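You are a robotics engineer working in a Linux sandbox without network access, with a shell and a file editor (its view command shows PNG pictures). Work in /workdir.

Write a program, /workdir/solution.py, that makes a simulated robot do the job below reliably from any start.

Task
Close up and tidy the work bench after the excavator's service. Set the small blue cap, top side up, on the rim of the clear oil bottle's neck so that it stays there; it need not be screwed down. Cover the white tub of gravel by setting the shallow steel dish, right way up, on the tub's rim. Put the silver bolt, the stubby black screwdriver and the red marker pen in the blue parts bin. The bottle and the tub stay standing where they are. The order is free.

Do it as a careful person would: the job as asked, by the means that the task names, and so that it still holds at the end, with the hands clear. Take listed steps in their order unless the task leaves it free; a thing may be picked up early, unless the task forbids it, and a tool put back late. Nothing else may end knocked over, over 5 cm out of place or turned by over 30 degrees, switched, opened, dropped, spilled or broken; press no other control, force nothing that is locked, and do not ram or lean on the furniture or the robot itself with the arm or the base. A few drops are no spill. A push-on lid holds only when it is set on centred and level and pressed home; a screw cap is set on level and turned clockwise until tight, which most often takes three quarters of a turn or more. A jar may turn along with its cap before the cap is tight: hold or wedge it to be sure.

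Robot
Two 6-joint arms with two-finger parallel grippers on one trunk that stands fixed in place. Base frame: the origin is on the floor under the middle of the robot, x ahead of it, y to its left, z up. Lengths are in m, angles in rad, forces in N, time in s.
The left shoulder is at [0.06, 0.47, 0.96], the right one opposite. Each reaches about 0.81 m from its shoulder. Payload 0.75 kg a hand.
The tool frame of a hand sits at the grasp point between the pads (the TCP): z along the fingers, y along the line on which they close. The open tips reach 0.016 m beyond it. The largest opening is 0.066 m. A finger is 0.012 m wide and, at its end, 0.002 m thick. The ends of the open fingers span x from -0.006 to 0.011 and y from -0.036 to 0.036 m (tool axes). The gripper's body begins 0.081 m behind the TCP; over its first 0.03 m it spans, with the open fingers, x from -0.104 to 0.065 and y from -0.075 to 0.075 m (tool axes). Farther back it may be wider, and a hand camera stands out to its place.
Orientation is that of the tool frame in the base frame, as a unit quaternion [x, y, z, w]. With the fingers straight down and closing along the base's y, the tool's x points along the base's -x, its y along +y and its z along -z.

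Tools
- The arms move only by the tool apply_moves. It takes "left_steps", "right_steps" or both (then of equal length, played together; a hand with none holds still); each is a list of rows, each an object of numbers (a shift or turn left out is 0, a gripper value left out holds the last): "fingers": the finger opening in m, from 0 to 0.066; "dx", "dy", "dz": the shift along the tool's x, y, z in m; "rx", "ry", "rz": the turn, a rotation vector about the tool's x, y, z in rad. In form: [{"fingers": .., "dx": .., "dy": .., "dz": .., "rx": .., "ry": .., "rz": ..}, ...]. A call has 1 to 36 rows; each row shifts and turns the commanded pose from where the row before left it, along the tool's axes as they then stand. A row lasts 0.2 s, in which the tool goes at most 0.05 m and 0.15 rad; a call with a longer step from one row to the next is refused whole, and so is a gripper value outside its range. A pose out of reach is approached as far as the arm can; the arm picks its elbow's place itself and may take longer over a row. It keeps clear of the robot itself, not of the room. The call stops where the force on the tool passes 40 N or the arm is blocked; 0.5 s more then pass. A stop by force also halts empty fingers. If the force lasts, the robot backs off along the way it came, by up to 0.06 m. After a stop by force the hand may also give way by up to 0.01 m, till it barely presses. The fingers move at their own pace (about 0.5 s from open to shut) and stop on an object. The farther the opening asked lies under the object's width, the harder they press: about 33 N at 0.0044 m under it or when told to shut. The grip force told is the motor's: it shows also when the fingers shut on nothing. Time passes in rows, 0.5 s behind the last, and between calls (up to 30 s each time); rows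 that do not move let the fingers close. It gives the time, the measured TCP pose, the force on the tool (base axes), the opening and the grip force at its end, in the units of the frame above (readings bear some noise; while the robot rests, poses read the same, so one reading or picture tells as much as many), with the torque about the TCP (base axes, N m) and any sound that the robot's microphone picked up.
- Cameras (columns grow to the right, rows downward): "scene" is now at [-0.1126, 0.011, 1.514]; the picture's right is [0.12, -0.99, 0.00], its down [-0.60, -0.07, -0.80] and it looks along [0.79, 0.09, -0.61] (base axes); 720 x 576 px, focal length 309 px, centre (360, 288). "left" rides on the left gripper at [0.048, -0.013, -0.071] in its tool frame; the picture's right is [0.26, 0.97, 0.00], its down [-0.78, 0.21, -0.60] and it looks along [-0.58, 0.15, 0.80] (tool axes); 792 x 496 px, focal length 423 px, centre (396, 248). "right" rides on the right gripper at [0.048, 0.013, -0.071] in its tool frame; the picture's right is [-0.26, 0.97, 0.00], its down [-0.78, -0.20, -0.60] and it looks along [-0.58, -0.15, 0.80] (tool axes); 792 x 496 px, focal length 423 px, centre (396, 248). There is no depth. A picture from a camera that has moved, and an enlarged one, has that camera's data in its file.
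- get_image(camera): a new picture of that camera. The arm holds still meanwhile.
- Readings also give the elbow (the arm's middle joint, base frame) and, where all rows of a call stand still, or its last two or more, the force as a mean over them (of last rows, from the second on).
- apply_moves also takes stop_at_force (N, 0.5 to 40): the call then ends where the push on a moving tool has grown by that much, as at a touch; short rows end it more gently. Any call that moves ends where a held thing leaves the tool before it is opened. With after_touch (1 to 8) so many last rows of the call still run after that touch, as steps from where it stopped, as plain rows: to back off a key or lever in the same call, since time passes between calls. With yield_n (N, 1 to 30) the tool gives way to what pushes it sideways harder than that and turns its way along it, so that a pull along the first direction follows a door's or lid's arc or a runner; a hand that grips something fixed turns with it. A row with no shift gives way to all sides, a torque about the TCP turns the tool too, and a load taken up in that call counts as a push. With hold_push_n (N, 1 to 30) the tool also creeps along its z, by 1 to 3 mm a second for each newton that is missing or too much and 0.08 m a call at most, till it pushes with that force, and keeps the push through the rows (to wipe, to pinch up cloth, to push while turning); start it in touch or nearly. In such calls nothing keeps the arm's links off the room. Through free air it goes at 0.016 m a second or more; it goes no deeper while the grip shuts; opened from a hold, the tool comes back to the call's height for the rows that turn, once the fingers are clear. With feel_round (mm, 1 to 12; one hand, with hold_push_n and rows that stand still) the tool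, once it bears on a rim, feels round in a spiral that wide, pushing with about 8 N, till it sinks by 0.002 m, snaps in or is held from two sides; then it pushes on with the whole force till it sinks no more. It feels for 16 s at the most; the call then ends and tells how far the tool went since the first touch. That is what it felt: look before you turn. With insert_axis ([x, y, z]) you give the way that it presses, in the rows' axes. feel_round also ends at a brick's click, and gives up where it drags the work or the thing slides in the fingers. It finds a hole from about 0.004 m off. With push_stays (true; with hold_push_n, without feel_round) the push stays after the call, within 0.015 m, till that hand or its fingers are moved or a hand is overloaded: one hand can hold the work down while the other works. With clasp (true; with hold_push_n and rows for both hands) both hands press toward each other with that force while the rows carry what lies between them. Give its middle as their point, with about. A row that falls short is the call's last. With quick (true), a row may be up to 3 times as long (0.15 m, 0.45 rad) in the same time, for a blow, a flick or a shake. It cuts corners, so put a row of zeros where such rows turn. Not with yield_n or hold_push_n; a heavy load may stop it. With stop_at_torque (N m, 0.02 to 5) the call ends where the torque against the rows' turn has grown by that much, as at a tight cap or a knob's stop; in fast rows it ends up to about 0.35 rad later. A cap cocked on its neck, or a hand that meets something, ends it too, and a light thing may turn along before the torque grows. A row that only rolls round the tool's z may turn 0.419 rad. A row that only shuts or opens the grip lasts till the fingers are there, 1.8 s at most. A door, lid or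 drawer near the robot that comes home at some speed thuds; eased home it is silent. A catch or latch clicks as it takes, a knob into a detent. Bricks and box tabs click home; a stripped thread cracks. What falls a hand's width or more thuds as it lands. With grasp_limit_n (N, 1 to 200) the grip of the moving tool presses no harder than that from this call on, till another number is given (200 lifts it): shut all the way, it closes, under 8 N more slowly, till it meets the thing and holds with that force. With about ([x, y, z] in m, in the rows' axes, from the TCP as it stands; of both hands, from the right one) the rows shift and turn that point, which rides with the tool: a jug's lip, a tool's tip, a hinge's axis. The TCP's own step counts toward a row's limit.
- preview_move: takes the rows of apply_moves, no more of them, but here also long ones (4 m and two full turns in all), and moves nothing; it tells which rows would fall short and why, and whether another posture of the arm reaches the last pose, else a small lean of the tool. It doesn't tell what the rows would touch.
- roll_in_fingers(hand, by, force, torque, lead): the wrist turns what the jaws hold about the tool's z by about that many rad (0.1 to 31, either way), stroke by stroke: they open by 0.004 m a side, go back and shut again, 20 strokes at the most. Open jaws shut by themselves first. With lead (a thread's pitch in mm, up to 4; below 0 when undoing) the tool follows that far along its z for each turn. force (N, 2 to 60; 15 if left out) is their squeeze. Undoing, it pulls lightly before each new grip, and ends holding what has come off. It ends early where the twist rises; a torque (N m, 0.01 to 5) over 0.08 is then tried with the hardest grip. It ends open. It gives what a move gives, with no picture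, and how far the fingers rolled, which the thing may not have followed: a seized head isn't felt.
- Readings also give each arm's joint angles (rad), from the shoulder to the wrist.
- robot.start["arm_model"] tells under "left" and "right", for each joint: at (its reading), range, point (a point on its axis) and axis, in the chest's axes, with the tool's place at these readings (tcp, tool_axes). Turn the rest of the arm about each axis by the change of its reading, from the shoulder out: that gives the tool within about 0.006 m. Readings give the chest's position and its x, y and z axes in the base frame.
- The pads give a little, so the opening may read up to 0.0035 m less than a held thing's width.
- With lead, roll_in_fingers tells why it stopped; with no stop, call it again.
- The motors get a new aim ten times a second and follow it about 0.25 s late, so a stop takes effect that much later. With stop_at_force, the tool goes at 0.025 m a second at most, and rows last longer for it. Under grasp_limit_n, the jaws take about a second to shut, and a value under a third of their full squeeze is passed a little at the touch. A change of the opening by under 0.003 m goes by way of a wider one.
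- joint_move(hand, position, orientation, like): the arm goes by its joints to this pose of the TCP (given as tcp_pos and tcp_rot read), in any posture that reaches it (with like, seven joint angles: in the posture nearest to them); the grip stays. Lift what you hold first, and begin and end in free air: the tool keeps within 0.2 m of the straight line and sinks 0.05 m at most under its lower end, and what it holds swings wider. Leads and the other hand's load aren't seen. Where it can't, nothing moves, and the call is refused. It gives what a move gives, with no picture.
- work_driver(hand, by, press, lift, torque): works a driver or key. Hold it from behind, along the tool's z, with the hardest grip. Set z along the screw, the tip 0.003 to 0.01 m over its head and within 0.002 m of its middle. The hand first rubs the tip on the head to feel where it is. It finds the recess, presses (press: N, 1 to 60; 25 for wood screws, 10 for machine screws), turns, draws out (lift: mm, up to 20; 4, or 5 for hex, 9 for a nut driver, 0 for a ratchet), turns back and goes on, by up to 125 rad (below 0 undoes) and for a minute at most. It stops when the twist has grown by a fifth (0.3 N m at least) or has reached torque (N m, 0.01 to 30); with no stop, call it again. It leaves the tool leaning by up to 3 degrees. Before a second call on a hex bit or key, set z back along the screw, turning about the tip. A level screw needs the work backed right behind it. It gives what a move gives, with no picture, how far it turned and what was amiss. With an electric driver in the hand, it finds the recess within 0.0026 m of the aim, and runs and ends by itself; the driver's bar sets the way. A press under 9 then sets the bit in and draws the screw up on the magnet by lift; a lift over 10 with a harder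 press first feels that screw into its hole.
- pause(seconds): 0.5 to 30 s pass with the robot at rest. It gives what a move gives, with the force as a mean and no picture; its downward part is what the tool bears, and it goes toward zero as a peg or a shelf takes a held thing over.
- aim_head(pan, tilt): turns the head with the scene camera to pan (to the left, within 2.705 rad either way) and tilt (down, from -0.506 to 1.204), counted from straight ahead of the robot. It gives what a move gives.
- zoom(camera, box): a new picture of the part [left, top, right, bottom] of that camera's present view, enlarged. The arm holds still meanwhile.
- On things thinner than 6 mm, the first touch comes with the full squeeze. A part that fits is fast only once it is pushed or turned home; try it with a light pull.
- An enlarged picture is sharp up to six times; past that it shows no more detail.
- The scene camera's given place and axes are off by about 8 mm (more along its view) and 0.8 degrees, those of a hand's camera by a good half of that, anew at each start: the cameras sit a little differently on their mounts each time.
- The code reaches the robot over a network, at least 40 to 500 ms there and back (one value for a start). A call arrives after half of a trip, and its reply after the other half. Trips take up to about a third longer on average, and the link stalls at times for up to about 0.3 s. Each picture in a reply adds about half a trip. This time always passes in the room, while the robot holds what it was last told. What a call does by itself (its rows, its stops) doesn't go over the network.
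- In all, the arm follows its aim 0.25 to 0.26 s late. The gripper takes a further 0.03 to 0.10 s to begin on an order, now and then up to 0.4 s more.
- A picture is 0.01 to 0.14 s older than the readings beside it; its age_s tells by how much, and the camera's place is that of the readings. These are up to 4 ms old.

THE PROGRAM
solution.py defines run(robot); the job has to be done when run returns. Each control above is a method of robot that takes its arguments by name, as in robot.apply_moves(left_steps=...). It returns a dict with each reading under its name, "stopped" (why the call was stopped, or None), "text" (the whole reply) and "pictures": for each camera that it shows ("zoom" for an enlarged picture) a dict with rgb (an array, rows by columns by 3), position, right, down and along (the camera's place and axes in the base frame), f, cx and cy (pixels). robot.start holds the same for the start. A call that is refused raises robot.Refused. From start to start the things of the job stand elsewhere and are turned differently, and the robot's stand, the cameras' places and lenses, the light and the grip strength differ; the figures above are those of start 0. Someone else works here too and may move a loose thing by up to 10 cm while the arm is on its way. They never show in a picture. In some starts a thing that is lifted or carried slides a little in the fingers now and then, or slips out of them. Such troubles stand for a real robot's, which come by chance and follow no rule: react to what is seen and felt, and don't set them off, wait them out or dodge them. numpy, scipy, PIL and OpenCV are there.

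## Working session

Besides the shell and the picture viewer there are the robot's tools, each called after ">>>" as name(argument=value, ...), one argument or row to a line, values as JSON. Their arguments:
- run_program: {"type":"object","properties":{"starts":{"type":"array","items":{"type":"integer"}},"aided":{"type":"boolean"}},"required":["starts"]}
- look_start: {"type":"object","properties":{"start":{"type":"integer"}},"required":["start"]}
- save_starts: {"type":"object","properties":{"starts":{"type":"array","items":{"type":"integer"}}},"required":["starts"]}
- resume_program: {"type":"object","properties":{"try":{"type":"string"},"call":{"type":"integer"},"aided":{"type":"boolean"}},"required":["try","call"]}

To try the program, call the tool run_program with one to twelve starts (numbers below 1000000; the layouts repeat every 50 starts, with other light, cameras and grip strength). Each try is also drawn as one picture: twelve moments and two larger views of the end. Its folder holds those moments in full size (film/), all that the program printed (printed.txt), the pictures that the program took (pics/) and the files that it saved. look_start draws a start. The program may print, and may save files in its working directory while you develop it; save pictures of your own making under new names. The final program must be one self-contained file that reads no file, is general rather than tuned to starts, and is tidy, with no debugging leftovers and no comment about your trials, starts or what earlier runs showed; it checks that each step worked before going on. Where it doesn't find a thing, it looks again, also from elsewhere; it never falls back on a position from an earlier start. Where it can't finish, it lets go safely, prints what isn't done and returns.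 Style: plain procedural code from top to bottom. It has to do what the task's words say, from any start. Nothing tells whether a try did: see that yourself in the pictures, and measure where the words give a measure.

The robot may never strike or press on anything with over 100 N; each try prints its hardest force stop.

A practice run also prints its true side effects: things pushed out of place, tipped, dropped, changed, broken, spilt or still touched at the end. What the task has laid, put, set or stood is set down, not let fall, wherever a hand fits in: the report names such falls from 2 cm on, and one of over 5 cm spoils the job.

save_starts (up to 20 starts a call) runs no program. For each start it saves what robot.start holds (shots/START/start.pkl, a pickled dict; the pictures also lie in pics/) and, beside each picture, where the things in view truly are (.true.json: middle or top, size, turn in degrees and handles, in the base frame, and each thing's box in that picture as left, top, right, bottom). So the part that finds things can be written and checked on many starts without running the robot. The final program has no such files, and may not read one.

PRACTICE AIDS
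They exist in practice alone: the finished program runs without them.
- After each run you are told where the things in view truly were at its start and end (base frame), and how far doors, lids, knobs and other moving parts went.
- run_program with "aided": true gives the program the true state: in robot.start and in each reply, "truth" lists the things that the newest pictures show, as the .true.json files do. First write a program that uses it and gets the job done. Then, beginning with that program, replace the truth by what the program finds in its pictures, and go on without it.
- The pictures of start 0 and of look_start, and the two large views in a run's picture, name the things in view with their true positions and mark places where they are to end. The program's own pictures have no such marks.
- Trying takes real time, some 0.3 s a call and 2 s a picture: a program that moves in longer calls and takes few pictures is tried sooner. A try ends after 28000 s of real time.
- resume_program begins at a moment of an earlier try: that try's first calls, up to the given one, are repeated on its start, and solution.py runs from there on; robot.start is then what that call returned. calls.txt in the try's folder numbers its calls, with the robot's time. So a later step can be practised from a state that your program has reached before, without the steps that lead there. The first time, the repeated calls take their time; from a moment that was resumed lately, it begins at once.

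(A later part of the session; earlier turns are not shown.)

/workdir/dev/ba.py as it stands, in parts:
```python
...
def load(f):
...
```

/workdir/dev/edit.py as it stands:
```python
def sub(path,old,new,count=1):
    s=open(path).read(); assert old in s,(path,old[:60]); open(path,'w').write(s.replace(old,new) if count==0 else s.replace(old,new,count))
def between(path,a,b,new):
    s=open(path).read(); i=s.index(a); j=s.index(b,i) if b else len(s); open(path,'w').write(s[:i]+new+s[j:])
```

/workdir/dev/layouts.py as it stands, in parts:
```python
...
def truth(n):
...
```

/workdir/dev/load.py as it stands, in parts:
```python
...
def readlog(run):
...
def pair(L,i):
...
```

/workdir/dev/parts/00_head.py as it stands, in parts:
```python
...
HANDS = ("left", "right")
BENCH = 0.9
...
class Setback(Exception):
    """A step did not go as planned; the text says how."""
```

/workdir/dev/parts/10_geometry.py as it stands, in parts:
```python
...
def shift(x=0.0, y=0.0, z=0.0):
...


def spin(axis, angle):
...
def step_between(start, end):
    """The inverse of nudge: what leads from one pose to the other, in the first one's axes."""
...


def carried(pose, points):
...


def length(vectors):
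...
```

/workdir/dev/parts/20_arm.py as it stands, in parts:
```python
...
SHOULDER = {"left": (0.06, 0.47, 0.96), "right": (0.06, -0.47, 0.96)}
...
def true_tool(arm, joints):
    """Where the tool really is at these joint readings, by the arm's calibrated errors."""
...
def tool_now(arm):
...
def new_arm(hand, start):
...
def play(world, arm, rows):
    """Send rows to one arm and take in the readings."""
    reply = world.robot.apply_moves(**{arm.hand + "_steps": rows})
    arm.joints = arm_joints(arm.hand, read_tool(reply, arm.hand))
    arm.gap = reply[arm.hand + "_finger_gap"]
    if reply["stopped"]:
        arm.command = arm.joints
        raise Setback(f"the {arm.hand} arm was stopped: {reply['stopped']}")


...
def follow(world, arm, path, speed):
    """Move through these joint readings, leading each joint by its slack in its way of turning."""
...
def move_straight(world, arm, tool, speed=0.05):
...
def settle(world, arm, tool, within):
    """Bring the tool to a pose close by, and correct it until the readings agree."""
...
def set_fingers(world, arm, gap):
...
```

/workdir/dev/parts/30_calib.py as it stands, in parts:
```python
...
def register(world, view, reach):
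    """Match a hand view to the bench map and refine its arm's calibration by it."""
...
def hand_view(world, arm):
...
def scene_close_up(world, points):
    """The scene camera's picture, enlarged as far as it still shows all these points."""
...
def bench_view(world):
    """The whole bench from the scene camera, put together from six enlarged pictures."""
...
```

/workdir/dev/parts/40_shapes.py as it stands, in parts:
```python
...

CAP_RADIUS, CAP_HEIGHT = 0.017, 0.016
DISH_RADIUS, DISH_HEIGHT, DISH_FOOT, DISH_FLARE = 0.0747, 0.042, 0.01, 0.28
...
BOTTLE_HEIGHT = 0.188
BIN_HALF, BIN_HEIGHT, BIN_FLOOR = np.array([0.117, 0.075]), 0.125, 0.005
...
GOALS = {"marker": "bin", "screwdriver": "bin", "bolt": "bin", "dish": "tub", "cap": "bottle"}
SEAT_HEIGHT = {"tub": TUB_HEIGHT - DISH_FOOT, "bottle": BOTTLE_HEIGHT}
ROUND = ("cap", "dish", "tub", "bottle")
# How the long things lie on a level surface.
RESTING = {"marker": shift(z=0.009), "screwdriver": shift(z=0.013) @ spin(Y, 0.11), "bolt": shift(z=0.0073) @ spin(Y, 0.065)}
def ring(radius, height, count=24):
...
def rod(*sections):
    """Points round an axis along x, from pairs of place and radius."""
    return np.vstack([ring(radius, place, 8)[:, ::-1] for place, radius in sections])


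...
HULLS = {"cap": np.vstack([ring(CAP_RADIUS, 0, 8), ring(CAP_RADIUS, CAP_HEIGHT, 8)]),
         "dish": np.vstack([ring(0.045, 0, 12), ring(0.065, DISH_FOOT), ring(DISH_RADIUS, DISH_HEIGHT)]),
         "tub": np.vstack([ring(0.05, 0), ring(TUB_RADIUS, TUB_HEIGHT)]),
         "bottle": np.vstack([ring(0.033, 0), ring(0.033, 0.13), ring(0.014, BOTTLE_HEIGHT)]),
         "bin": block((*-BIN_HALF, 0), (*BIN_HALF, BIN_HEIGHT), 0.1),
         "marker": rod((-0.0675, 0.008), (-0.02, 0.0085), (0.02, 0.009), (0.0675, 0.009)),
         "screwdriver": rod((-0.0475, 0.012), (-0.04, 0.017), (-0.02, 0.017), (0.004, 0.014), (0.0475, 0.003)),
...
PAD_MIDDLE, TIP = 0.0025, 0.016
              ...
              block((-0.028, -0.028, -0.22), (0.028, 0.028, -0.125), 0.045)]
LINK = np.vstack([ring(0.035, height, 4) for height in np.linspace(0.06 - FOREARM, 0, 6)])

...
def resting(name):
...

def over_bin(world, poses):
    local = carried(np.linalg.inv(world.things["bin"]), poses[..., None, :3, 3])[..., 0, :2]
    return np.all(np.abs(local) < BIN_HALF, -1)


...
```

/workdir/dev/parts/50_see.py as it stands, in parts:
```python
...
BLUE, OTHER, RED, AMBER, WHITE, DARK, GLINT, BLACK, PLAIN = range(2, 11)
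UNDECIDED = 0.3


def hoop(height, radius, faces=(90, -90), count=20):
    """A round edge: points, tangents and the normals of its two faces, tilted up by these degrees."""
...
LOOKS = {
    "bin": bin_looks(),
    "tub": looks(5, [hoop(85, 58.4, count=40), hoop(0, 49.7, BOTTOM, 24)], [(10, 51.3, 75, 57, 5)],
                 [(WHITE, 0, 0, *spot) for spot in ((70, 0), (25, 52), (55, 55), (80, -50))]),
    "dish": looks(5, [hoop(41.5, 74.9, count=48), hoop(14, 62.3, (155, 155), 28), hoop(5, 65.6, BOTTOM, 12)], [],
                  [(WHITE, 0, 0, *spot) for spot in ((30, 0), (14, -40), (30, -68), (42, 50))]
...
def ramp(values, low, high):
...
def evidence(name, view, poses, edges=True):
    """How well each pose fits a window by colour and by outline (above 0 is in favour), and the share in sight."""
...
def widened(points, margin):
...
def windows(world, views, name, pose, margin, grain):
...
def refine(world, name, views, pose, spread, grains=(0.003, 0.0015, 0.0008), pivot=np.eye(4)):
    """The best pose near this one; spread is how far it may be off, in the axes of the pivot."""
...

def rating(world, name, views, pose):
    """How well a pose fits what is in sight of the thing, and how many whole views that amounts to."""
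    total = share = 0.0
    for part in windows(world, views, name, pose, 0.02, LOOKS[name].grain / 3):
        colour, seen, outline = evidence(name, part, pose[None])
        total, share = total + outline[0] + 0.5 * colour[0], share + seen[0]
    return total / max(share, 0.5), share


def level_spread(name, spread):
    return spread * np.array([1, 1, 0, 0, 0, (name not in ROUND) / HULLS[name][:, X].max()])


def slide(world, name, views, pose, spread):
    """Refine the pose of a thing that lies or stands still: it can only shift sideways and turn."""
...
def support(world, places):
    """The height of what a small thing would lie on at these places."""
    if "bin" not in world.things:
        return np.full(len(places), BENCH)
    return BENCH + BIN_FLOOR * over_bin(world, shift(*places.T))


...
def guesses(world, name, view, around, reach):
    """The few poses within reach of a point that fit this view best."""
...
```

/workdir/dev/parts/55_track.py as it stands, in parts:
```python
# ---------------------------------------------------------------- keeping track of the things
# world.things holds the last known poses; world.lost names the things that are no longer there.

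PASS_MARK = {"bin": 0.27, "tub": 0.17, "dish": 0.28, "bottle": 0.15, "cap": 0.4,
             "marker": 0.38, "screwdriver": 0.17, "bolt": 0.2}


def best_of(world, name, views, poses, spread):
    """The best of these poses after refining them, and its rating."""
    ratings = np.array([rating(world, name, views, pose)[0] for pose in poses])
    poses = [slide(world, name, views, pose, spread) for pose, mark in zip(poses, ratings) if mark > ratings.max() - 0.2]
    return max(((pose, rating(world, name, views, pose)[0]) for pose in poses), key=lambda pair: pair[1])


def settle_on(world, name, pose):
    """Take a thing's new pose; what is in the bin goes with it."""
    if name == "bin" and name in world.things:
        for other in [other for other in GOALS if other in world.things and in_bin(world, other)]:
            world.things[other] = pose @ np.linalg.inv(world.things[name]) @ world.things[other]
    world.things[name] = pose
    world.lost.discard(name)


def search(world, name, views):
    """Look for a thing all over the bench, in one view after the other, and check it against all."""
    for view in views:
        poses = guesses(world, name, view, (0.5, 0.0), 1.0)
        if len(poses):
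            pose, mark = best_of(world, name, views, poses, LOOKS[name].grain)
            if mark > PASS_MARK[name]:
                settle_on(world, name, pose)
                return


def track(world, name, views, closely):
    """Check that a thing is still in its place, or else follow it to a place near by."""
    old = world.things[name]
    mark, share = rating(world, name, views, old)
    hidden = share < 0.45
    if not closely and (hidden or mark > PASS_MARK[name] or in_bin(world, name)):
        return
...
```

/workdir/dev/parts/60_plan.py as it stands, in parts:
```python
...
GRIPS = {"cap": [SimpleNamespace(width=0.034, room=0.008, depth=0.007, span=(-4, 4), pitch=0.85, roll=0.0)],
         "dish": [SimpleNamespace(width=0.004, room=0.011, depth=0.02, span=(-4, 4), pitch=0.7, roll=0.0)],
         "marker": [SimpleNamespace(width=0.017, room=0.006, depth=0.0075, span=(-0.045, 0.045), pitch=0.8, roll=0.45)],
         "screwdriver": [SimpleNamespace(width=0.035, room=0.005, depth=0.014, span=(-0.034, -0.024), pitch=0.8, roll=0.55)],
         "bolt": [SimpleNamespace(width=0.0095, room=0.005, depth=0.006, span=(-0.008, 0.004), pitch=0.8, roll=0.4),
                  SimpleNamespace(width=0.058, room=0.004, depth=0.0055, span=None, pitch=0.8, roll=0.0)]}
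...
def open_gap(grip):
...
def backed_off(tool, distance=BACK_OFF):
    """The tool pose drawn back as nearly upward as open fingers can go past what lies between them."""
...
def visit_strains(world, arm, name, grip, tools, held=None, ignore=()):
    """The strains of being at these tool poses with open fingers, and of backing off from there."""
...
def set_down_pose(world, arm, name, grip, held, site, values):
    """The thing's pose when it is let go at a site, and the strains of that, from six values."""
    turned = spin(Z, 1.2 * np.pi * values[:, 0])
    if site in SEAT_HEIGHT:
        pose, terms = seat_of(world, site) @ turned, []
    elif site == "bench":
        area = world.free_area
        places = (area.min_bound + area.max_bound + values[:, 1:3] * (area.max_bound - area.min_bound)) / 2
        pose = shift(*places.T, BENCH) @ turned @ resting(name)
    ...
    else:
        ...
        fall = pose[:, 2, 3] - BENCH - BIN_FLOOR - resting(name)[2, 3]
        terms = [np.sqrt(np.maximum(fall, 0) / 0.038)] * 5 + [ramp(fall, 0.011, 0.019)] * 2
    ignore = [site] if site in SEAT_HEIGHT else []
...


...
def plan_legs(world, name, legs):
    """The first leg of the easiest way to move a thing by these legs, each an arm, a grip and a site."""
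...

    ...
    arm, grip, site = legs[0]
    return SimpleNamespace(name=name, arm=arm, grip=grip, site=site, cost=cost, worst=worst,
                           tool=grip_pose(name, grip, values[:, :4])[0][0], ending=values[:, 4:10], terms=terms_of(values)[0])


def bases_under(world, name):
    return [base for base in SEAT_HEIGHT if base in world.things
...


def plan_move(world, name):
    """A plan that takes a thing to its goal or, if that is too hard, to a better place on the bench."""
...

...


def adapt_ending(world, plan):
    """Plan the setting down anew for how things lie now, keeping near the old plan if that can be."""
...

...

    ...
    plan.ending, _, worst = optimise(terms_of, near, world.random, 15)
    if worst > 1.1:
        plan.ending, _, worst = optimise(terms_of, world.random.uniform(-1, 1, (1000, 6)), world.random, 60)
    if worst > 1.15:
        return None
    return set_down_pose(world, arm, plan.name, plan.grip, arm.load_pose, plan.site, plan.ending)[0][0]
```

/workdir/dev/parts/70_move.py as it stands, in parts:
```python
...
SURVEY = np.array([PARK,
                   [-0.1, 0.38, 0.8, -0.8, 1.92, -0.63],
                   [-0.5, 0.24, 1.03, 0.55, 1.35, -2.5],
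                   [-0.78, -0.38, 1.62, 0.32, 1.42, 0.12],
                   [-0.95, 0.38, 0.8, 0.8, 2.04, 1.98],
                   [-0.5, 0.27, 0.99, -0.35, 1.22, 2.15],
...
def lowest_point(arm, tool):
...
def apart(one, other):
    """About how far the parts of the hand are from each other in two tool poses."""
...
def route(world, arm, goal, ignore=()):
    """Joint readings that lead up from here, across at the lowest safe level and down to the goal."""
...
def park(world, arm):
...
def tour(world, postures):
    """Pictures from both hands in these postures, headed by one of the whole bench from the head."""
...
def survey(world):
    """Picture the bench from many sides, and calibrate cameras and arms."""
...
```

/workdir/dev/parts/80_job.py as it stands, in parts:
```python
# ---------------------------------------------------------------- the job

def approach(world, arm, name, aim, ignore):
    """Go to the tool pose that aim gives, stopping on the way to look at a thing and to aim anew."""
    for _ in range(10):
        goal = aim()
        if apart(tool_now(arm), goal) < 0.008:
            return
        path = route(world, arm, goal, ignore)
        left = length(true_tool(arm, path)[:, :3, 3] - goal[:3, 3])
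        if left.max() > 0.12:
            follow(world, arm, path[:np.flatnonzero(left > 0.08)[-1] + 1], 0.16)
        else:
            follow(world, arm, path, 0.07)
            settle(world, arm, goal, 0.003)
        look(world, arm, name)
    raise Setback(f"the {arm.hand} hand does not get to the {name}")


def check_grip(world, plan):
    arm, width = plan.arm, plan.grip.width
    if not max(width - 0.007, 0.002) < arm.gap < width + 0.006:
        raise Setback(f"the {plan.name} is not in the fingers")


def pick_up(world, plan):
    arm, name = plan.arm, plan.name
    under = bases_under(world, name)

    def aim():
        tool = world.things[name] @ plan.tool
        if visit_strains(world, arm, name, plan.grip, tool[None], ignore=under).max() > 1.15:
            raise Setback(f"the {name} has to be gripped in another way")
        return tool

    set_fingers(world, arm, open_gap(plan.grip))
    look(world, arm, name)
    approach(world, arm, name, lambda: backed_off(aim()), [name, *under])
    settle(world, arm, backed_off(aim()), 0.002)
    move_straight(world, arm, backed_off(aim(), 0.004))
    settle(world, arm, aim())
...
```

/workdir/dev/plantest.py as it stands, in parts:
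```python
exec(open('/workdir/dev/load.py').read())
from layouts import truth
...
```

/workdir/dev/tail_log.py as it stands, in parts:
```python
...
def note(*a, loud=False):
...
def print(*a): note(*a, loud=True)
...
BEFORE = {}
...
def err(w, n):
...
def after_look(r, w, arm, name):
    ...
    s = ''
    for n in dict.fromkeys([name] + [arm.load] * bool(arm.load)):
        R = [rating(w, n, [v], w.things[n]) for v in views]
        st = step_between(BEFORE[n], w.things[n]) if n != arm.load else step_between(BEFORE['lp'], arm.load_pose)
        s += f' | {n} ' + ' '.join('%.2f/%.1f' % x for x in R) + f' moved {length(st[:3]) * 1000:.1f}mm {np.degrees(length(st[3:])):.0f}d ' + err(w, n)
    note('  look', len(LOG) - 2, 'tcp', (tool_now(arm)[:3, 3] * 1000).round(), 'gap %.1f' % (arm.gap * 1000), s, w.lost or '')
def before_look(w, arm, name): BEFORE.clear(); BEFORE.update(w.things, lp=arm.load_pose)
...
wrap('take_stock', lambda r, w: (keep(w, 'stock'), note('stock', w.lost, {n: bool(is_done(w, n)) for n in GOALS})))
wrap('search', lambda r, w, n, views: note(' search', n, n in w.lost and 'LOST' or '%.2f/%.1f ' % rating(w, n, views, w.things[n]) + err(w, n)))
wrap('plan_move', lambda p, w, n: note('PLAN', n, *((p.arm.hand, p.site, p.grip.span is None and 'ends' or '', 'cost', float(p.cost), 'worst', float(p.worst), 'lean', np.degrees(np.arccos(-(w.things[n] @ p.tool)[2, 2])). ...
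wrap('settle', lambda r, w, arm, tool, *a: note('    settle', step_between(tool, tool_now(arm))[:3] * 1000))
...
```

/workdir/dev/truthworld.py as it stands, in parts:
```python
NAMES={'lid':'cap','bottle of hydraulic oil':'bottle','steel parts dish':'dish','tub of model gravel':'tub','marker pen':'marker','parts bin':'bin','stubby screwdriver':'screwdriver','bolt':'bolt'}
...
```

```bash
cd /workdir/dev; cp -r parts /tmp/parts_v1; python - <<'E'
from edit import *
p='parts/40_shapes.py'
sub(p,'"bottle": BOTTLE_HEIGHT}','"bottle": BOTTLE_HEIGHT - CAP_HOLLOW}')
sub(p,'CAP_RADIUS, CAP_HEIGHT = 0.017, 0.016','CAP_RADIUS, CAP_HEIGHT, CAP_HOLLOW = 0.017, 0.016, 0.01')
sub(p,'''    return np.vstack([ring(radius, place, 8)[:, ::-1] for place, radius in sections])
''','''    places, radii = np.transpose(sections)
    between = np.union1d(places, np.arange(places[0], places[-1] - 0.007, 0.014))
    return np.vstack([ring(np.interp(place, places, radii), place, 8)[:, ::-1] for place in between])
''')
sub(p,'rod((-0.0675, 0.008), (-0.02, 0.0085), (0.02, 0.009), (0.0675, 0.009))','rod((-0.0675, 0.0085), (0.0675, 0.009))')
sub(p,'LINK = np.vstack([ring(0.035,','LINK = np.vstack([ring(0.04,')
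p='parts/50_see.py'
between(p,'def rating(','def level_spread','''def merit(world, name, views, pose):
    """By how much a pose fits better than it has to, and how many whole views of the thing that rests on."""
    total = share = 0.0
    for part in windows(world, views, name, pose, 0.02, LOOKS[name].grain / 3):
        colour, seen, outline = evidence(name, part, pose[None])
        total, share = total + outline[0] + 0.5 * colour[0], share + seen[0]
    return total - PASS_MARK[name] * share, share


''')
sub(p,'''UNDECIDED = 0.3
''','''UNDECIDED = 0.3
PASS_MARK = {"bin": 0.27, "tub": 0.17, "dish": 0.25, "bottle": 0.15, "cap": 0.38,
             "marker": 0.35, "screwdriver": 0.17, "bolt": 0.2}
''')
open('parts/55_track.py','w').write('''# ---------------------------------------------------------------- keeping track of the things
# world.things holds the last known poses; world.lost names the things that are no longer there.

def in_bin(world, name):
    pose = world.things[name]
    held = any(arm.load == name for arm in world.arms.values())
    return name != "bin" and not held and pose[2, 3] < BENCH + BIN_HEIGHT and over_bin(world, pose)


def seat_of(world, base):
    return shift(*world.things[base][:3, 3]) @ shift(z=SEAT_HEIGHT[base])


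def bases_under(world, name):
    return [base for base in SEAT_HEIGHT if base in world.things
            and length(world.things[name][:3, 3] - seat_of(world, base)[:3, 3]) < 0.04]


def is_done(world, name):
    base = GOALS[name]
    if name in world.lost or base not in world.things:
        return False
    if base == "bin":
        return in_bin(world, name)
    pose = world.things[name]
    aside, above, tilt = SEAT_TOLERANCE[name]
    offset = pose[:3, 3] - seat_of(world, base)[:3, 3]
    return length(offset[:2]) < aside and abs(offset[Z]) < above and pose[2, Z] > np.cos(tilt)


def settle_on(world, name, pose):
    """Take a thing's new pose; what is in the bin goes with it."""
    if name == "bin" and name in world.things:
        for other in [other for other in GOALS if other in world.things and in_bin(world, other)]:
            world.things[other] = pose @ np.linalg.inv(world.things[name]) @ world.things[other]
    world.things[name] = pose
    world.lost.discard(name)


def best_guess(world, name, views, poses):
    """The best of these rough poses after refining them, and its merit."""
    marks = np.array([merit(world, name, views, pose) for pose in poses]).reshape(-1, 2)
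    ratings = marks[:, 0] / np.maximum(marks[:, 1], 0.5)
    poses = [slide(world, name, views, pose, LOOKS[name].grain)
             for pose, rating in zip(poses, ratings) if rating > max(ratings.max() - 0.2, -0.35)]
    return max(((pose, merit(world, name, views, pose)[0]) for pose in poses),
               key=lambda pair: pair[1], default=(None, -9))


def search(world, name, views):
    """Look for a thing all over the bench, in one view after the other, and check it against all."""
    for view in views:
        pose, mark = best_guess(world, name, views, guesses(world, name, view, (0.5, 0.0), 1.0))
        if mark > 0.1:
            settle_on(world, name, pose)
            return


def best_of(world, name, views, options):
    """Of pairs of a pose and a handicap, the pose that fits best after its handicap."""
    return max(options, key=lambda option: merit(world, name, views, option[0])[0] - option[1])[0]


def track(world, name, views, closely):
    """Check that a thing is still in its place, or else follow it to a place near by."""
    pose = world.things[name]
    mark, share = merit(world, name, views, pose)
    if not closely and (share < 0.45 or mark > 0.1 * share or in_bin(world, name)):
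        return
    if share > 0.2:
        options = [(pose, 0), (slide(world, name, views, pose, 0.001), 0.015),
                   (slide(world, name, views, pose, 0.7 * LOOKS[name].grain), 0.08)]
        if name in GOALS and bases_under(world, name):
            spread = [0.003, 0.003, 0.004, 0.1, 0.1, 0]
            options += [(refine(world, name, views, shift(z=rise) @ pose, spread), 0.08) for rise in (0, 0.007)]
        pose = best_of(world, name, views, options)
        mark, share = merit(world, name, views, pose)
    nearby = [guess for view in views for guess in guesses(world, name, view, pose[:2, 3], 0.125)
              if mark < 0.2 * share or length(guess[:3, 3] - pose[:3, 3]) > 0.005]
    other, other_mark = best_guess(world, name, views, nearby)
    if other_mark > max(mark + 0.15, 0.05):
        settle_on(world, name, other)
    elif mark > -0.15 * share and (mark > 0.05 or name not in world.lost):
        settle_on(world, name, pose)
    elif mark < -0.1 - 0.8 * PASS_MARK[name] * share and not (name in GOALS and is_done(world, name) and in_bin(world, name)):
        world.lost.add(name)


def track_load(world, arm, views):
    """Measure how the held thing lies in the fingers; it may have shifted or swung."""
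    name, tool = arm.load, tool_now(arm)
    spread = np.array([0.003, 0.001, 0.002, 0.05 if name == "dish" else 0.015, 0.08, 0.02])
    pivot = np.linalg.inv(arm.load_pose) @ shift(x=PAD_MIDDLE, z=0.008)
    pose = tool @ arm.load_pose
    caution = 0.3 if name in ROUND else 1.0
    options = [(refine(world, name, views, pose, spread * wider, pivot=pivot), caution * handicap)
               for wider, handicap in ((0.3, 0.03), (1.0, 0.08), (2.5, 0.15))]
    world.things[name] = best_of(world, name, views, [(pose, 0)] + options)
    arm.load_pose = np.linalg.inv(tool) @ world.things[name]


def look(world, arm, name):
    """Picture a thing from the hand and from the head, and bring all that is in sight up to date."""
    hand = hand_view(world, arm)
    register(world, hand, 8)
    if arm.load:
        world.things[arm.load] = tool_now(arm) @ arm.load_pose
    points = np.vstack([widened(carried(world.things[name], HULLS[name]), 0.11),
                        widened(tool_now(arm)[None, :3, 3], 0.06)])
    views = [scene_close_up(world, points), hand]
    if arm.load:
        track_load(world, arm, views)
    for other in LOOKS:
        if other in world.things and other != arm.load and (other == name or other not in world.lost):
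            track(world, other, views, other == name)
    if name in world.lost:
        raise Setback(f"the {name} is not where it was expected")


''')
sub('parts/40_shapes.py','ROUND = (','''# How far a cover may lie aside of its seat, above it and tilted.
SEAT_TOLERANCE = {"cap": (0.004, 0.006, 0.14), "dish": (0.013, 0.006, 0.09)}
ROUND = (''')
sub('parts/40_shapes.py','''def over_bin(world, poses):
''','''def over_bin(world, poses):
    if "bin" not in world.things:
        return np.zeros(poses.shape[:-2], bool)
''')
sub('parts/50_see.py','''    if "bin" not in world.things:
        return np.full(len(places), BENCH)
''','')
between('parts/60_plan.py','def bases_under','def plan_move','')
E
cat > replay.py <<'E'
exec(open('/workdir/dev/load.py').read())
def tr(v,n): return next((t for t in v.truth.values() if NAMES.get(t['name'])==n),None)
def centre(n, p): return (p @ shift(z=0 if n in RESTING else HULLS[n][:, 2].max() / 2))[:3, 3]
def replay(L,i,things=None):
    w,arm,views=pair(L,i); v=L[i]; w.things={k:p for k,p in v.before.items() if k!='lp'} if things is None else things
    if arm.load: arm.load_pose=v.before['lp']; w.things[arm.load]=tool_now(arm)@arm.load_pose
    return w,arm,views
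E
python - <<'E'
exec(open('/workdir/dev/replay.py').read())
L=readlog('012_start4'); np.set_printoptions(precision=1)
for i in [k for k,v in enumerate(L) if v.hand and v.tag not in('survey','stock')]:
    w,arm,views=replay(L,i); v=L[i]; name=v.tag; t0=time.time(); old=dict(w.things)
    if arm.load: track_load(w,arm,views)
    for o in LOOKS:
        if o!=arm.load and (o==name or o not in L[i-1].lost): track(w,o,views,o==name)
    s=''
    for n in LOOKS:
        st=step_between(old[n],w.things[n])
        if n in(name,arm.load) or length(st[:3])>0.002: s+=f' | {n} %.2f/%.1f'%merit(w,n,views,w.things[n])+f' mv {length(st[:3])*1000:.1f} {np.degrees(length(st[3:])):.0f}d err {(centre(n,w.things[n])-tr(v,n)["centre"])*1000}'
    print(i,'%.1fs'%(time.time()-t0),s,w.lost or '')
    for x in views: x.rgb=None
E
```

```text
15 1.6s  | marker 0.42/1.6 mv 0.2 0d err [-3.1 -0.5  0. ] 
17 0.8s  | marker 0.33/1.3 mv 0.3 0d err [-2.8 -0.4  0. ] 
19 0.9s  | marker 0.40/1.3 mv 0.0 0d err [-2.8 -0.5  0. ] 
21 0.8s  | marker 0.28/1.1 mv 0.0 0d err [-3.  -0.6  0. ] 
23 0.8s  | marker 0.41/1.3 mv 40.6 180d err [-2.8 -0.4  0. ] 
25 0.6s  | marker 0.40/1.4 mv 0.3 0d err [-3.  -0.4  0. ] 
27 0.7s  | marker 0.30/1.3 mv 0.0 0d err [-3.1 -0.6  0. ] 
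29 1.7s  | bin 0.27/1.0 mv 0.8 1d err [-3.3  1.1  0.5] | marker 0.18/0.8 mv 0.4 0d err [-2.7 -0.7  0.9] 
31 1.3s  | bin 0.26/1.0 mv 0.0 0d err [-3.7  1.1  0.5] | marker 0.35/1.1 mv 1.6 1d err [-1.4  1.9 -0.1] 
33 1.7s  | bin 0.16/0.9 mv 0.3 0d err [-4.   0.9  0.5] | marker 0.11/0.7 mv 0.0 0d err [-1.2  1.4  0.3] 
35 2.8s  | bin 0.10/0.9 mv 0.0 0d err [-8.3 -0.6  0.5] | marker 0.08/0.8 mv 0.0 0d err [-1.3  1.6  0.3] 
37 1.6s  | marker 0.33/1.1 mv 0.5 1d err [-1.1  0.5  1. ] 
39 1.3s  | screwdriver 0.19/1.0 mv 0.8 1d err [-2.   0.7 -3. ] | bolt 0.28/0.6 mv 76.1 1d err [ -2.4 -11.5  -1.7] 
41 1.4s  | screwdriver 0.30/1.4 mv 0.1 1d err [-2.1  0.5 -3. ] 
43 2.8s  | screwdriver 0.20/0.8 mv 0.8 1d err [-2.3 -0.3 -3. ] | bolt 0.44/1.9 mv 10.7 173d err [-2.1  0.1 -1.7] 
45 2.6s  | screwdriver 0.19/0.7 mv 0.4 1d err [-2.9 -0.  -3. ] | bolt 0.25/1.9 mv 10.8 173d err [-2.1  0.2 -1.7] 
47 1.7s  | bin 0.20/0.6 mv 1.5 0d err [-4.4  0.4  0.5] | screwdriver 0.19/0.5 mv 1.1 1d err [-2.7  0.6 -4.2] 
49 2.0s  | bin 0.28/1.0 mv 0.0 0d err [-3.5  0.3  0.5] | screwdriver 0.37/1.0 mv 4.6 4d err [-0.1  2.3 -4.4] 
51 2.6s  | bin 0.18/0.9 mv 0.0 0d err [-3.5  1.   0.5] | screwdriver 0.31/1.0 mv 0.0 0d err [-0.4  1.1 -3.7] 
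53 1.0s  | screwdriver 0.49/1.4 mv 2.6 3d err [-2.   0.5 -2. ] 
55 0.6s  | bolt 0.29/1.0 mv 1.1 2d err [-2.7  0.2 -1.7] 
57 1.0s  | bolt 0.61/2.0 mv 0.3 1d err [-2.8  0.2 -1.7] 
59 1.1s  | bolt 0.42/1.0 mv 0.7 0d err [-3.5  0.5 -1.7] 
61 1.0s  | bolt 0.35/0.9 mv 0.2 0d err [-3.5  0.3 -1.7] 
63 1.2s  | bin 0.07/0.8 mv 0.0 0d err [-3.6  0.4  0.5] | bolt 0.27/0.8 mv 0.7 0d err [-3.1  1.6 -1. ] 
65 2.9s  | bin 0.28/0.9 mv 0.7 0d err [-3.9  0.8  0.5] | bolt 0.30/0.9 mv 7.3 4d err [-6.1 -0.1 -1.5] 
67 1.9s  | bin 0.07/0.7 mv 0.0 0d err [-8.3  0.3  0.5] | bolt 0.02/0.5 mv 0.8 2d err [-3.  -2.  -5.2] 
69 1.6s  | bin 0.13/0.7 mv 0.0 0d err [-7.8 -0.8  0.5] | bolt 0.14/0.5 mv 0.7 0d err [-7.1  4.1  3.9] 
71 1.5s  | bolt 0.12/0.3 mv 174.9 69d err [ 113.5 -121.6  -15.7] 
81 2.6s  | bin 0.24/1.2 mv 2.5 1d err [-6.2 -0.5  0.5] | dish 0.30/1.0 mv 0.0 0d err [-3.   0.2  0. ] | marker -0.28/0.5 mv 2.5 1d err [-7.6 -0.8  1. ] | screwdriver -0.03/1.0 mv 2.6 1d err [-5.  -0.4 -2. ] | bolt -0.44/0.9 mv 3.2 1d err [ -2.6   6.3 -10.7] 
83 0.8s  | dish 0.35/0.7 mv 0.6 0d err [-3.3  0.7  0. ] 
85 1.1s  | dish 0.24/0.8 mv 1.4 0d err [-2.6  1.2  0. ] 
87 1.1s  | dish 0.25/0.8 mv 0.9 0d err [-3.   0.9  0. ] 
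89 0.8s  | dish 0.14/0.9 mv 0.0 0d err [-3.2  0.8  0. ] 
91 0.7s  | dish 0.15/0.8 mv 0.0 0d err [-3.3  0.8  0. ] 
101 2.5s  | bin 0.24/1.2 mv 2.8 1d err [-6.  -0.3  0.5] | dish 0.28/1.0 mv 0.9 0d err [-3.3  0.3  0. ] | marker -0.26/0.5 mv 2.8 1d err [-7.3 -0.6  1. ] | screwdriver 0.02/1.0 mv 3.0 1d err [-4.7 -0.2 -2. ] | bolt -0.44/0.9 mv 3.5 1d err [ -2.4   6.5 -10.7] 
103 1.1s  | dish 0.23/0.6 mv 0.0 0d err [-3.4  0.6  0. ] 
105 1.1s  | dish 0.19/0.8 mv 1.5 0d err [-2.9  1.   0. ] 
107 1.0s  | dish 0.10/0.8 mv 0.0 0d err [-3.1  1.2  0. ] 
109 0.8s  | dish 0.07/0.6 mv 1.5 0d err [-3.4 -0.   0. ] 
119 2.2s  | bin 0.25/1.2 mv 2.4 1d err [-6.4 -0.2  0.5] | dish 0.29/1.0 mv 0.0 0d err [-2.6  0.8  0. ] | marker -0.31/0.5 mv 2.3 1d err [-7.8 -0.6  1. ] | screwdriver -0.09/1.0 mv 2.6 1d err [-5.2 -0.  -2. ] | bolt -0.45/0.9 mv 3.1 1d err [ -2.8   6.6 -10.7] 
121 1.0s  | dish 0.05/0.8 mv 0.0 0d err [-2.6  0.6  0. ] 
123 1.0s  | dish -0.02/0.7 mv 0.0 0d err [-2.8 -0.1  0. ] 
133 2.0s  | bin 0.24/1.2 mv 2.4 1d err [-6.3 -0.7  0.5] | dish 0.28/1.0 mv 0.0 0d err [-2.8  0.9  0. ] | marker -0.30/0.6 mv 2.4 1d err [-7.7 -1.   1. ] | screwdriver -0.03/1.0 mv 2.5 1d err [-5.1 -0.6 -2. ] | bolt -0.46/0.9 mv 3.1 1d err [ -2.7   6.2 -10.7] 
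135 0.7s  | dish 0.05/0.7 mv 0.8 0d err [-2.8  0.   0. ] 
137 0.8s  | dish 0.05/0.6 mv 0.0 0d err [-2.7 -0.1  0. ] 
139 0.8s  | dish -0.01/0.5 mv 0.0 0d err [-1.8 -0.4  0. ] 
141 0.4s  | dish -0.01/0.5 mv 0.0 0d err [-2.8  0.3  0. ] 
151 3.0s  | bin 0.24/1.2 mv 2.6 1d err [-6.2 -0.2  0.5] | dish 0.29/1.0 mv 0.0 0d err [-2.7  0.9  0. ] | marker -0.30/0.5 mv 2.6 1d err [-7.6 -0.5  1. ] | screwdriver -0.03/1.0 mv 2.8 1d err [-5.  -0.1 -2. ] | bolt -0.42/0.9 mv 3.3 1d err [ -2.6   6.6 -10.7] 
153 0.8s  | dish 0.07/0.7 mv 0.8 0d err [-2.6 -0.   0. ] 
155 1.9s  | dish 0.03/0.7 mv 1.2 0d err [-2.4 -0.2  0. ] 
157 1.6s  | dish -0.03/0.7 mv 0.7 0d err [-2.3  0.2  0. ] 
167 2.2s  | bin 0.24/1.2 mv 2.7 1d err [-6.1 -0.4  0.5] | dish 0.29/1.0 mv 0.0 0d err [-2.9  0.9  0. ] | marker -0.30/0.6 mv 2.7 1d err [-7.4 -0.7  1. ] | screwdriver -0.02/1.0 mv 2.8 1d err [-4.8 -0.3 -2. ] | bolt -0.43/0.9 mv 3.4 1d err [ -2.5   6.5 -10.7] 
169 1.0s  | dish 0.10/0.7 mv 0.6 0d err [-2.7  0.2  0. ] 
171 0.8s  | dish -0.01/0.7 mv 0.5 0d err [-2.4 -0.   0. ] 
181 0.5s  | cap 0.38/1.0 mv 0.4 0d err [-3.8 -0.7  0. ] 
183 0.4s  | cap 0.67/2.0 mv 0.0 0d err [-3.8 -0.7  0. ] 
185 0.5s  | cap 0.74/2.0 mv 0.0 0d err [-4.  -0.6  0. ] 
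187 0.6s  | cap 0.53/2.0 mv 0.0 0d err [-4.  -0.6  0. ] 
189 1.1s  | bottle 0.27/1.0 mv 0.9 0d err [-3.3 -0.1  0. ] | cap 0.52/1.3 mv 2.5 0d err [-4.4 -0.6  1.1] 
191 1.1s  | bottle 0.47/1.2 mv 0.3 0d err [-3.2  0.1  0. ] | cap 0.41/1.1 mv 0.3 1d err [-3.7  0.1  0.5] 
193 1.0s  | bottle 0.42/1.1 mv 1.2 0d err [-4.4  0.2  0. ] | cap 0.32/1.0 mv 0.4 0d err [-4.2  0.9  1.2] 
195 1.4s  | bottle 0.45/1.0 mv 0.4 0d err [-4.1  0.4  0. ] | cap 0.30/1.0 mv 0.0 0d err [-4.4  0.7  0.9] 
197 0.6s  | cap 0.59/2.0 mv 8.6 1d err [-3.8  0.4  1.4] 
```

```bash
cd /workdir/dev; python - <<'E'
from edit import *
p='parts/55_track.py'
between(p,'    nearby = [guess','def track_load','''    stowed = name in GOALS and GOALS[name] == "bin" and is_done(world, name)
    nearby = [guess for view in views for guess in guesses(world, name, view, pose[:2, 3], 0.125)]
    other, other_mark = best_guess(world, name, views, nearby)
    if other_mark > max(mark + 0.15, 0.25 if stowed and not over_bin(world, other) else 0.08):
        settle_on(world, name, other)
    elif mark > (0.08 if name in world.lost else -0.15 * share):
        settle_on(world, name, pose)
    elif mark < -0.1 - 0.8 * PASS_MARK[name] * share and not stowed:
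        world.lost.add(name)


''')
sub(p,"    if other_mark > max(","    if nearby and other_mark > max(")
sub(p,'''    ratings = marks[:, 0] / np.maximum(marks[:, 1], 0.5)
    poses = [slide(world, name, views, pose, LOOKS[name].grain)
             for pose, rating in zip(poses, ratings) if rating > max(ratings.max() - 0.2, -0.35)]
    return max(((pose, merit(world, name, views, pose)[0]) for pose in poses),
               key=lambda pair: pair[1], default=(None, -9))
''','''    ratings = marks[:, 0] / np.maximum(marks[:, 1], 0.5)
    poses = [slide(world, name, views, pose, LOOKS[name].grain)
             for pose, rating in zip(poses, ratings) if rating > ratings.max() - 0.2]
    return max(((pose, merit(world, name, views, pose)[0]) for pose in poses),
               key=lambda pair: pair[1], default=(np.eye(4), -np.inf))
''')
sub(p,"    if nearby and other_mark > max(","    if other_mark > max(")
sub(p,'''def search(world, name, views):
    """Look for a thing all over the bench, in one view after the other, and check it against all."""
    for view in views:
        pose, mark = best_guess(world, name, views, guesses(world, name, view, (0.5, 0.0), 1.0))
        if mark > 0.1:
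''','''def search(world, name, views, least=0.15):
    """Look for a thing all over the bench, in one view after the other, and check it against all."""
    for view in views:
        pose, mark = best_guess(world, name, views, guesses(world, name, view, (0.5, 0.0), 1.0))
        if mark > least:
''')
p='parts/20_arm.py'
sub(p,'''    reply = world.robot.apply_moves(**{arm.hand + "_steps": rows})
''','''    try:
        reply = world.robot.apply_moves(**{arm.hand + "_steps": rows})
    except world.robot.Refused as refusal:
        raise Setback(f"a move of the {arm.hand} arm was refused: {refusal}") from refusal
''')
p='parts/60_plan.py'
sub(p,"[ramp(fall, 0.011, 0.019)] * 2","[ramp(fall, 0.011, 0.019)] * 2 + [np.maximum(fall / 0.02 - 0.9, 0)]")
between(p,'def plan_move','def adapt_ending','''def plan_move(world, name, limit):
    """A plan that takes a thing to its goal or, if that is too hard, to a better place on the bench."""
    def arms_near(thing):
        return [arm for arm in world.arms.values()
                if length(world.things[thing][:2, 3] - SHOULDER[arm.hand][:2]) < 0.78]

    last_legs = [(arm, grip, GOALS[name]) for arm in arms_near(GOALS[name]) for grip in GRIPS[name]]
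    plans = [plan_legs(world, name, [leg]) for leg in last_legs * 2 if leg[0] in arms_near(name)]
    if not any(plan.worst < 1.03 for plan in plans):
        plans += [plan_legs(world, name, [(arm, GRIPS[name][0], "bench"), leg])
                  for arm in arms_near(name) for leg in last_legs]
    world.tried = plans
    return min((plan for plan in plans if plan.worst < limit), key=lambda plan: plan.cost, default=None)


''')
sub(p,'''    if worst > 1.1:
''','''    if worst > plan.limit - 0.05:
''')
sub(p,'''    if worst > 1.15:
        return None
''','''    if worst > plan.limit:
        raise Setback(f"the {plan.name} cannot be set down there with this grip")
''')
sub(p,"cost=cost, worst=worst,\n","cost=cost, worst=worst,\n                           limit=max(worst, 1.03) + 0.12,\n")
open('parts/80_job.py','w').write('''# ---------------------------------------------------------------- the job

def approach(world, arm, name, aim, ignore):
    """Go to the tool pose that aim gives, stopping on the way to look at a thing and to aim anew."""
    halt = BIN_HEIGHT if name == "bin" else 0.08
    for _ in range(10):
        goal = aim()
        if apart(tool_now(arm), goal) < 0.009:
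            return
        path = route(world, arm, goal, ignore)
        left = length(true_tool(arm, path)[:, :3, 3] - goal[:3, 3])
        if left.max() > halt + 0.04:
            follow(world, arm, path[:np.flatnonzero(left > halt)[-1] + 1], 0.16)
        else:
            follow(world, arm, path, 0.07)
            settle(world, arm, goal, 0.004)
        look(world, arm, name)
    raise Setback(f"the {arm.hand} hand does not get to the {name}")


def holds(plan):
    return max(plan.grip.width - 0.007, 0.002) < plan.arm.gap < plan.grip.width + 0.006


def check_grip(plan):
    if not holds(plan):
        raise Setback(f"the {plan.name} is not in the fingers")


def pick_up(world, plan):
    arm, name = plan.arm, plan.name
    under = bases_under(world, name)

    def aim():
        tool = world.things[name] @ plan.tool
        if visit_strains(world, arm, name, plan.grip, tool[None], ignore=under).max() > plan.limit:
            raise Setback(f"the {name} has to be gripped in another way")
        return tool

    set_fingers(world, arm, open_gap(plan.grip))
    approach(world, arm, name, lambda: backed_off(aim()), [name, *under])
    settle(world, arm, backed_off(aim()), 0.003)
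    move_straight(world, arm, backed_off(aim(), 0.003))
    look(world, arm, name)
    if apart(tool_now(arm), aim()) > 0.012:
        raise Setback(f"the {name} is not between the fingers")
    settle(world, arm, aim(), 0.0012 if name in ("bolt", "cap") else 0.002)
    set_fingers(world, arm, 0.0)
    check_grip(plan)
    arm.load, arm.load_pose = name, np.linalg.inv(tool_now(arm)) @ world.things[name]
    move_straight(world, arm, shift(z=0.025) @ tool_now(arm))
    check_grip(plan)


def laid_down(world, name, pose):
    """How a thing will lie once it is let go from this pose."""
    height = support(world, pose[None, :3, 3])[0]
    return shift(*pose[:2, 3], height) @ spin(Z, np.arctan2(pose[1, X], pose[0, X])) @ resting(name)


def let_go(world, plan):
    """Open the fingers and take the hand away."""
    arm, name = plan.arm, plan.name
    if arm.load:
        world.things[name] = tool_now(arm) @ arm.load_pose
        bases = bases_under(world, name)
        world.things[name] = seat_of(world, bases[0]) if bases else laid_down(world, name, world.things[name])
        if not holds(plan):
            world.lost.add(name)
    set_fingers(world, arm, open_gap(plan.grip))
    arm.load = None
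    if lowest_point(arm, tool_now(arm)) < BENCH + 0.21:
        move_straight(world, arm, backed_off(tool_now(arm)))


def set_down(world, plan):
    arm, name = plan.arm, plan.name
    hover, release, within = HEIGHTS[plan.site]

    def aim(height):
        check_grip(plan)
        return shift(z=height) @ adapt_ending(world, plan) @ np.linalg.inv(arm.load_pose)

    watched = name if plan.site == "bench" else plan.site
    look(world, arm, watched)
    approach(world, arm, watched, lambda: aim(hover), [plan.site] * (plan.site in SEAT_HEIGHT))
    if plan.site == "bottle":
        settle(world, arm, aim(release + 0.004), 0.0015)
        look(world, arm, watched)
    settle(world, arm, aim(release), within)
    check_grip(plan)
    let_go(world, plan)
    follow(world, arm, route(world, arm, shift(z=0.03) @ tool_now(arm), [name]), 0.07)
    look(world, arm, name)
    if plan.site != "bench" and not is_done(world, name):
        raise Setback(f"the {name} did not stay where it was put")


def lower_and_let_go(world, plan):
    """The last resort: set the load down on whatever is under it."""
    arm = plan.arm
    lowest = carried(tool_now(arm) @ arm.load_pose, HULLS[plan.name])[:, Z].min()
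    drop = min(lowest, lowest_point(arm, tool_now(arm))) - support(world, tool_now(arm)[None, :3, 3])[0]
    attempt(move_straight, world, arm, shift(z=-drop) @ tool_now(arm), 0.03)
    let_go(world, plan)


def attempt(step, *arguments):
    """Take a step; say whether it went through."""
    try:
        step(*arguments)
    except Setback as setback:
        print(f"Setback: {setback}.")
        return False
    return True


def carry_out(world, plan):
    """Move one thing. Whatever happens, the hand ends empty."""
    arm = plan.arm
    for other in world.arms.values():
        if other is not arm:
            park(world, other)
    done = attempt(pick_up, world, plan)
    for site in (plan.site, plan.site, "bench", "bench"):
        if arm.load and holds(plan) and site not in world.lost:
            plan.site = site
            if not done:
                attempt(move_straight, world, arm, shift(z=0.02) @ tool_now(arm))
            done = attempt(set_down, world, plan)
    if arm.load and holds(plan):
        lower_and_let_go(world, plan)
    elif not done:
        let_go(world, plan)


def take_stock(world):
    """With the arms out of the way, check on every thing and search for those that are not to be seen."""
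    for arm in world.arms.values():
        park(world, arm)
    views = [bench_view(world)]
    for name in LOOKS:
        if name not in world.lost:
            track(world, name, views, False)
    doubted = [name for name in LOOKS if name in world.lost or merit(world, name, views, world.things[name])[0] < -0.15]
    if doubted:
        views = tour(world, SURVEY[1::2])
        for name in doubted:
            if name in world.things:
                track(world, name, views, True)
            if name in world.lost or merit(world, name, views, world.things[name])[0] < 0:
                search(world, name, views, 0.15 if name in world.lost else 0.4)


def next_plan(world, tries):
    for limit, (name, base) in product((1.03, 1.3), GOALS.items()):
        if tries[name] < 6 and not is_done(world, name) and not {name, base} & world.lost:
            plan = plan_move(world, name, limit)
            if plan:
                tries[name] += 1
                return plan
    return None


def tidy_bench(world):
    views = survey(world)
    for name in LOOKS:
        search(world, name, views)
    if not world.things:
        raise Setback("none of the things is to be seen")
    world.free_area = ConvexHull(np.vstack([carried(pose, HULLS[name])[:, :2] for name, pose in world.things.items()]))
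    tries, sought, checked = dict.fromkeys(GOALS, 0), set(), False
    while True:
        plan = None if world.lost - sought else next_plan(world, tries)
        if plan:
            attempt(carry_out, world, plan)
            checked = False
        elif checked:
            return
        else:
            attempt(take_stock, world)
            sought, checked = set(world.lost), True


def run(robot):
    world = SimpleNamespace(robot=robot, arms={hand: new_arm(hand, robot.start) for hand in HANDS},
                            scene_given=None, scene_error=np.zeros(6), things={}, lost=set(LOOKS),
                            random=np.random.default_rng(0))
    attempt(tidy_bench, world)
    for name, base in GOALS.items():
        if not is_done(world, name):
            print(f"Not done: the {name} is not {'in' if base == 'bin' else 'on'} the {base}.")
''')
sub('parts/80_job.py','''def approach(''','''# For each kind of site: how high over its end pose a thing is checked and let go, and how exactly.
HEIGHTS = {"bin": (0.004, 0.0, 0.003), "bench": (0.012, 0.0, 0.002), "tub": (0.018, 0.001, 0.002),
           "bottle": (CAP_HOLLOW + 0.012, CAP_HOLLOW, 0.0008)}


def approach(''')
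p='tail_log.py'
sub(p,"R = [rating(w, n, [v], w.things[n]) for v in views]","R = [merit(w, n, [v], w.things[n]) for v in views]")
sub(p,"lambda r, w, n, views: note(' search', n, n in w.lost and 'LOST' or '%.2f/%.1f ' % rating(","lambda r, w, n, views, *a: note(' search', n, n in w.lost and 'LOST' or '%.2f/%.1f ' % merit(")
sub(p,"lambda p, w, n: note('PLAN'","lambda p, w, n, lim: note('PLAN'")
sub(p,"""f"{n} err {(centre(n, w.things[n]) - t['centre']) * 1000} true {np.array(t['centre']) * 1000} tilt {t['tilt']} yaw {t['yaw']}\"""","""f"err {(centre(n, w.things[n]) - t['centre']) * 1000} z {t['centre'][2] * 1000:.0f} tilt {t['tilt']}\"""")
sub(p,"    note('  look',","""    for n in w.things:
        if n not in (name, arm.load) and n in BEFORE and apart(BEFORE[n], w.things[n]) > 0.004: s += f' | ALSO {n} {length((BEFORE[n] - w.things[n])[:3, 3]) * 1000:.0f}mm ' + err(w, n)
    note('  look',""")
E
cat plantest.py; ./build.sh log
```

```text
exec(open('/workdir/dev/load.py').read())
from layouts import truth
s=pickle.load(open('/workdir/shots/0/start.pkl','rb'))
np.set_printoptions(precision=1)
for n in eval(sys.argv[1]):
    w=SimpleNamespace(things=true_things(truth(n).values()),random=np.random.default_rng(0),arms={h:new_arm(h,s) for h in HANDS},lost=set()); t0=time.time(); line=f'{n:2d}'
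    if len(w.things)<8: print(n,'missing',set(LOOKS)-set(w.things)); 
    w.free_area=ConvexHull(np.vstack([carried(p,HULLS[k])[:,:2] for k,p in w.things.items()]))
    for name in GOALS:
        if name not in w.things: continue
        line+=f' | {name[:4]}'
        for leg in range(3):
            p=plan_move(w,name)
            if p is None:
                q=min(w.tried,key=lambda p:p.cost); line+=f' XXX({q.arm.hand[0]} {q.cost:.0f} t{q.terms.argmax()} {q.worst:.2f})'; break
            e=set_down_pose(w,p.arm,name,p.grip,np.linalg.inv(p.tool),p.site,p.ending)[0][0]
            line+=f' {p.arm.hand[0]}{p.cost:4.1f}'+('>' if p.site=='bench' else '')
            if p.site=='bin':
                line+=f' f{(e[2,3]-BENCH-BIN_FLOOR-resting(name)[2,3])*1000:2.0f}'+('E' if p.grip.span is None else '')
                e=shift(e[0,3],e[1,3],BENCH+BIN_FLOOR)@spin(Z,np.arctan2(e[1,0],e[0,0]))@resting(name)
            w.things[name]=e
            if p.site!='bench': break
    print(line,f'{time.time()-t0:.0f}s',flush=True)
1471 ../solution.py
```

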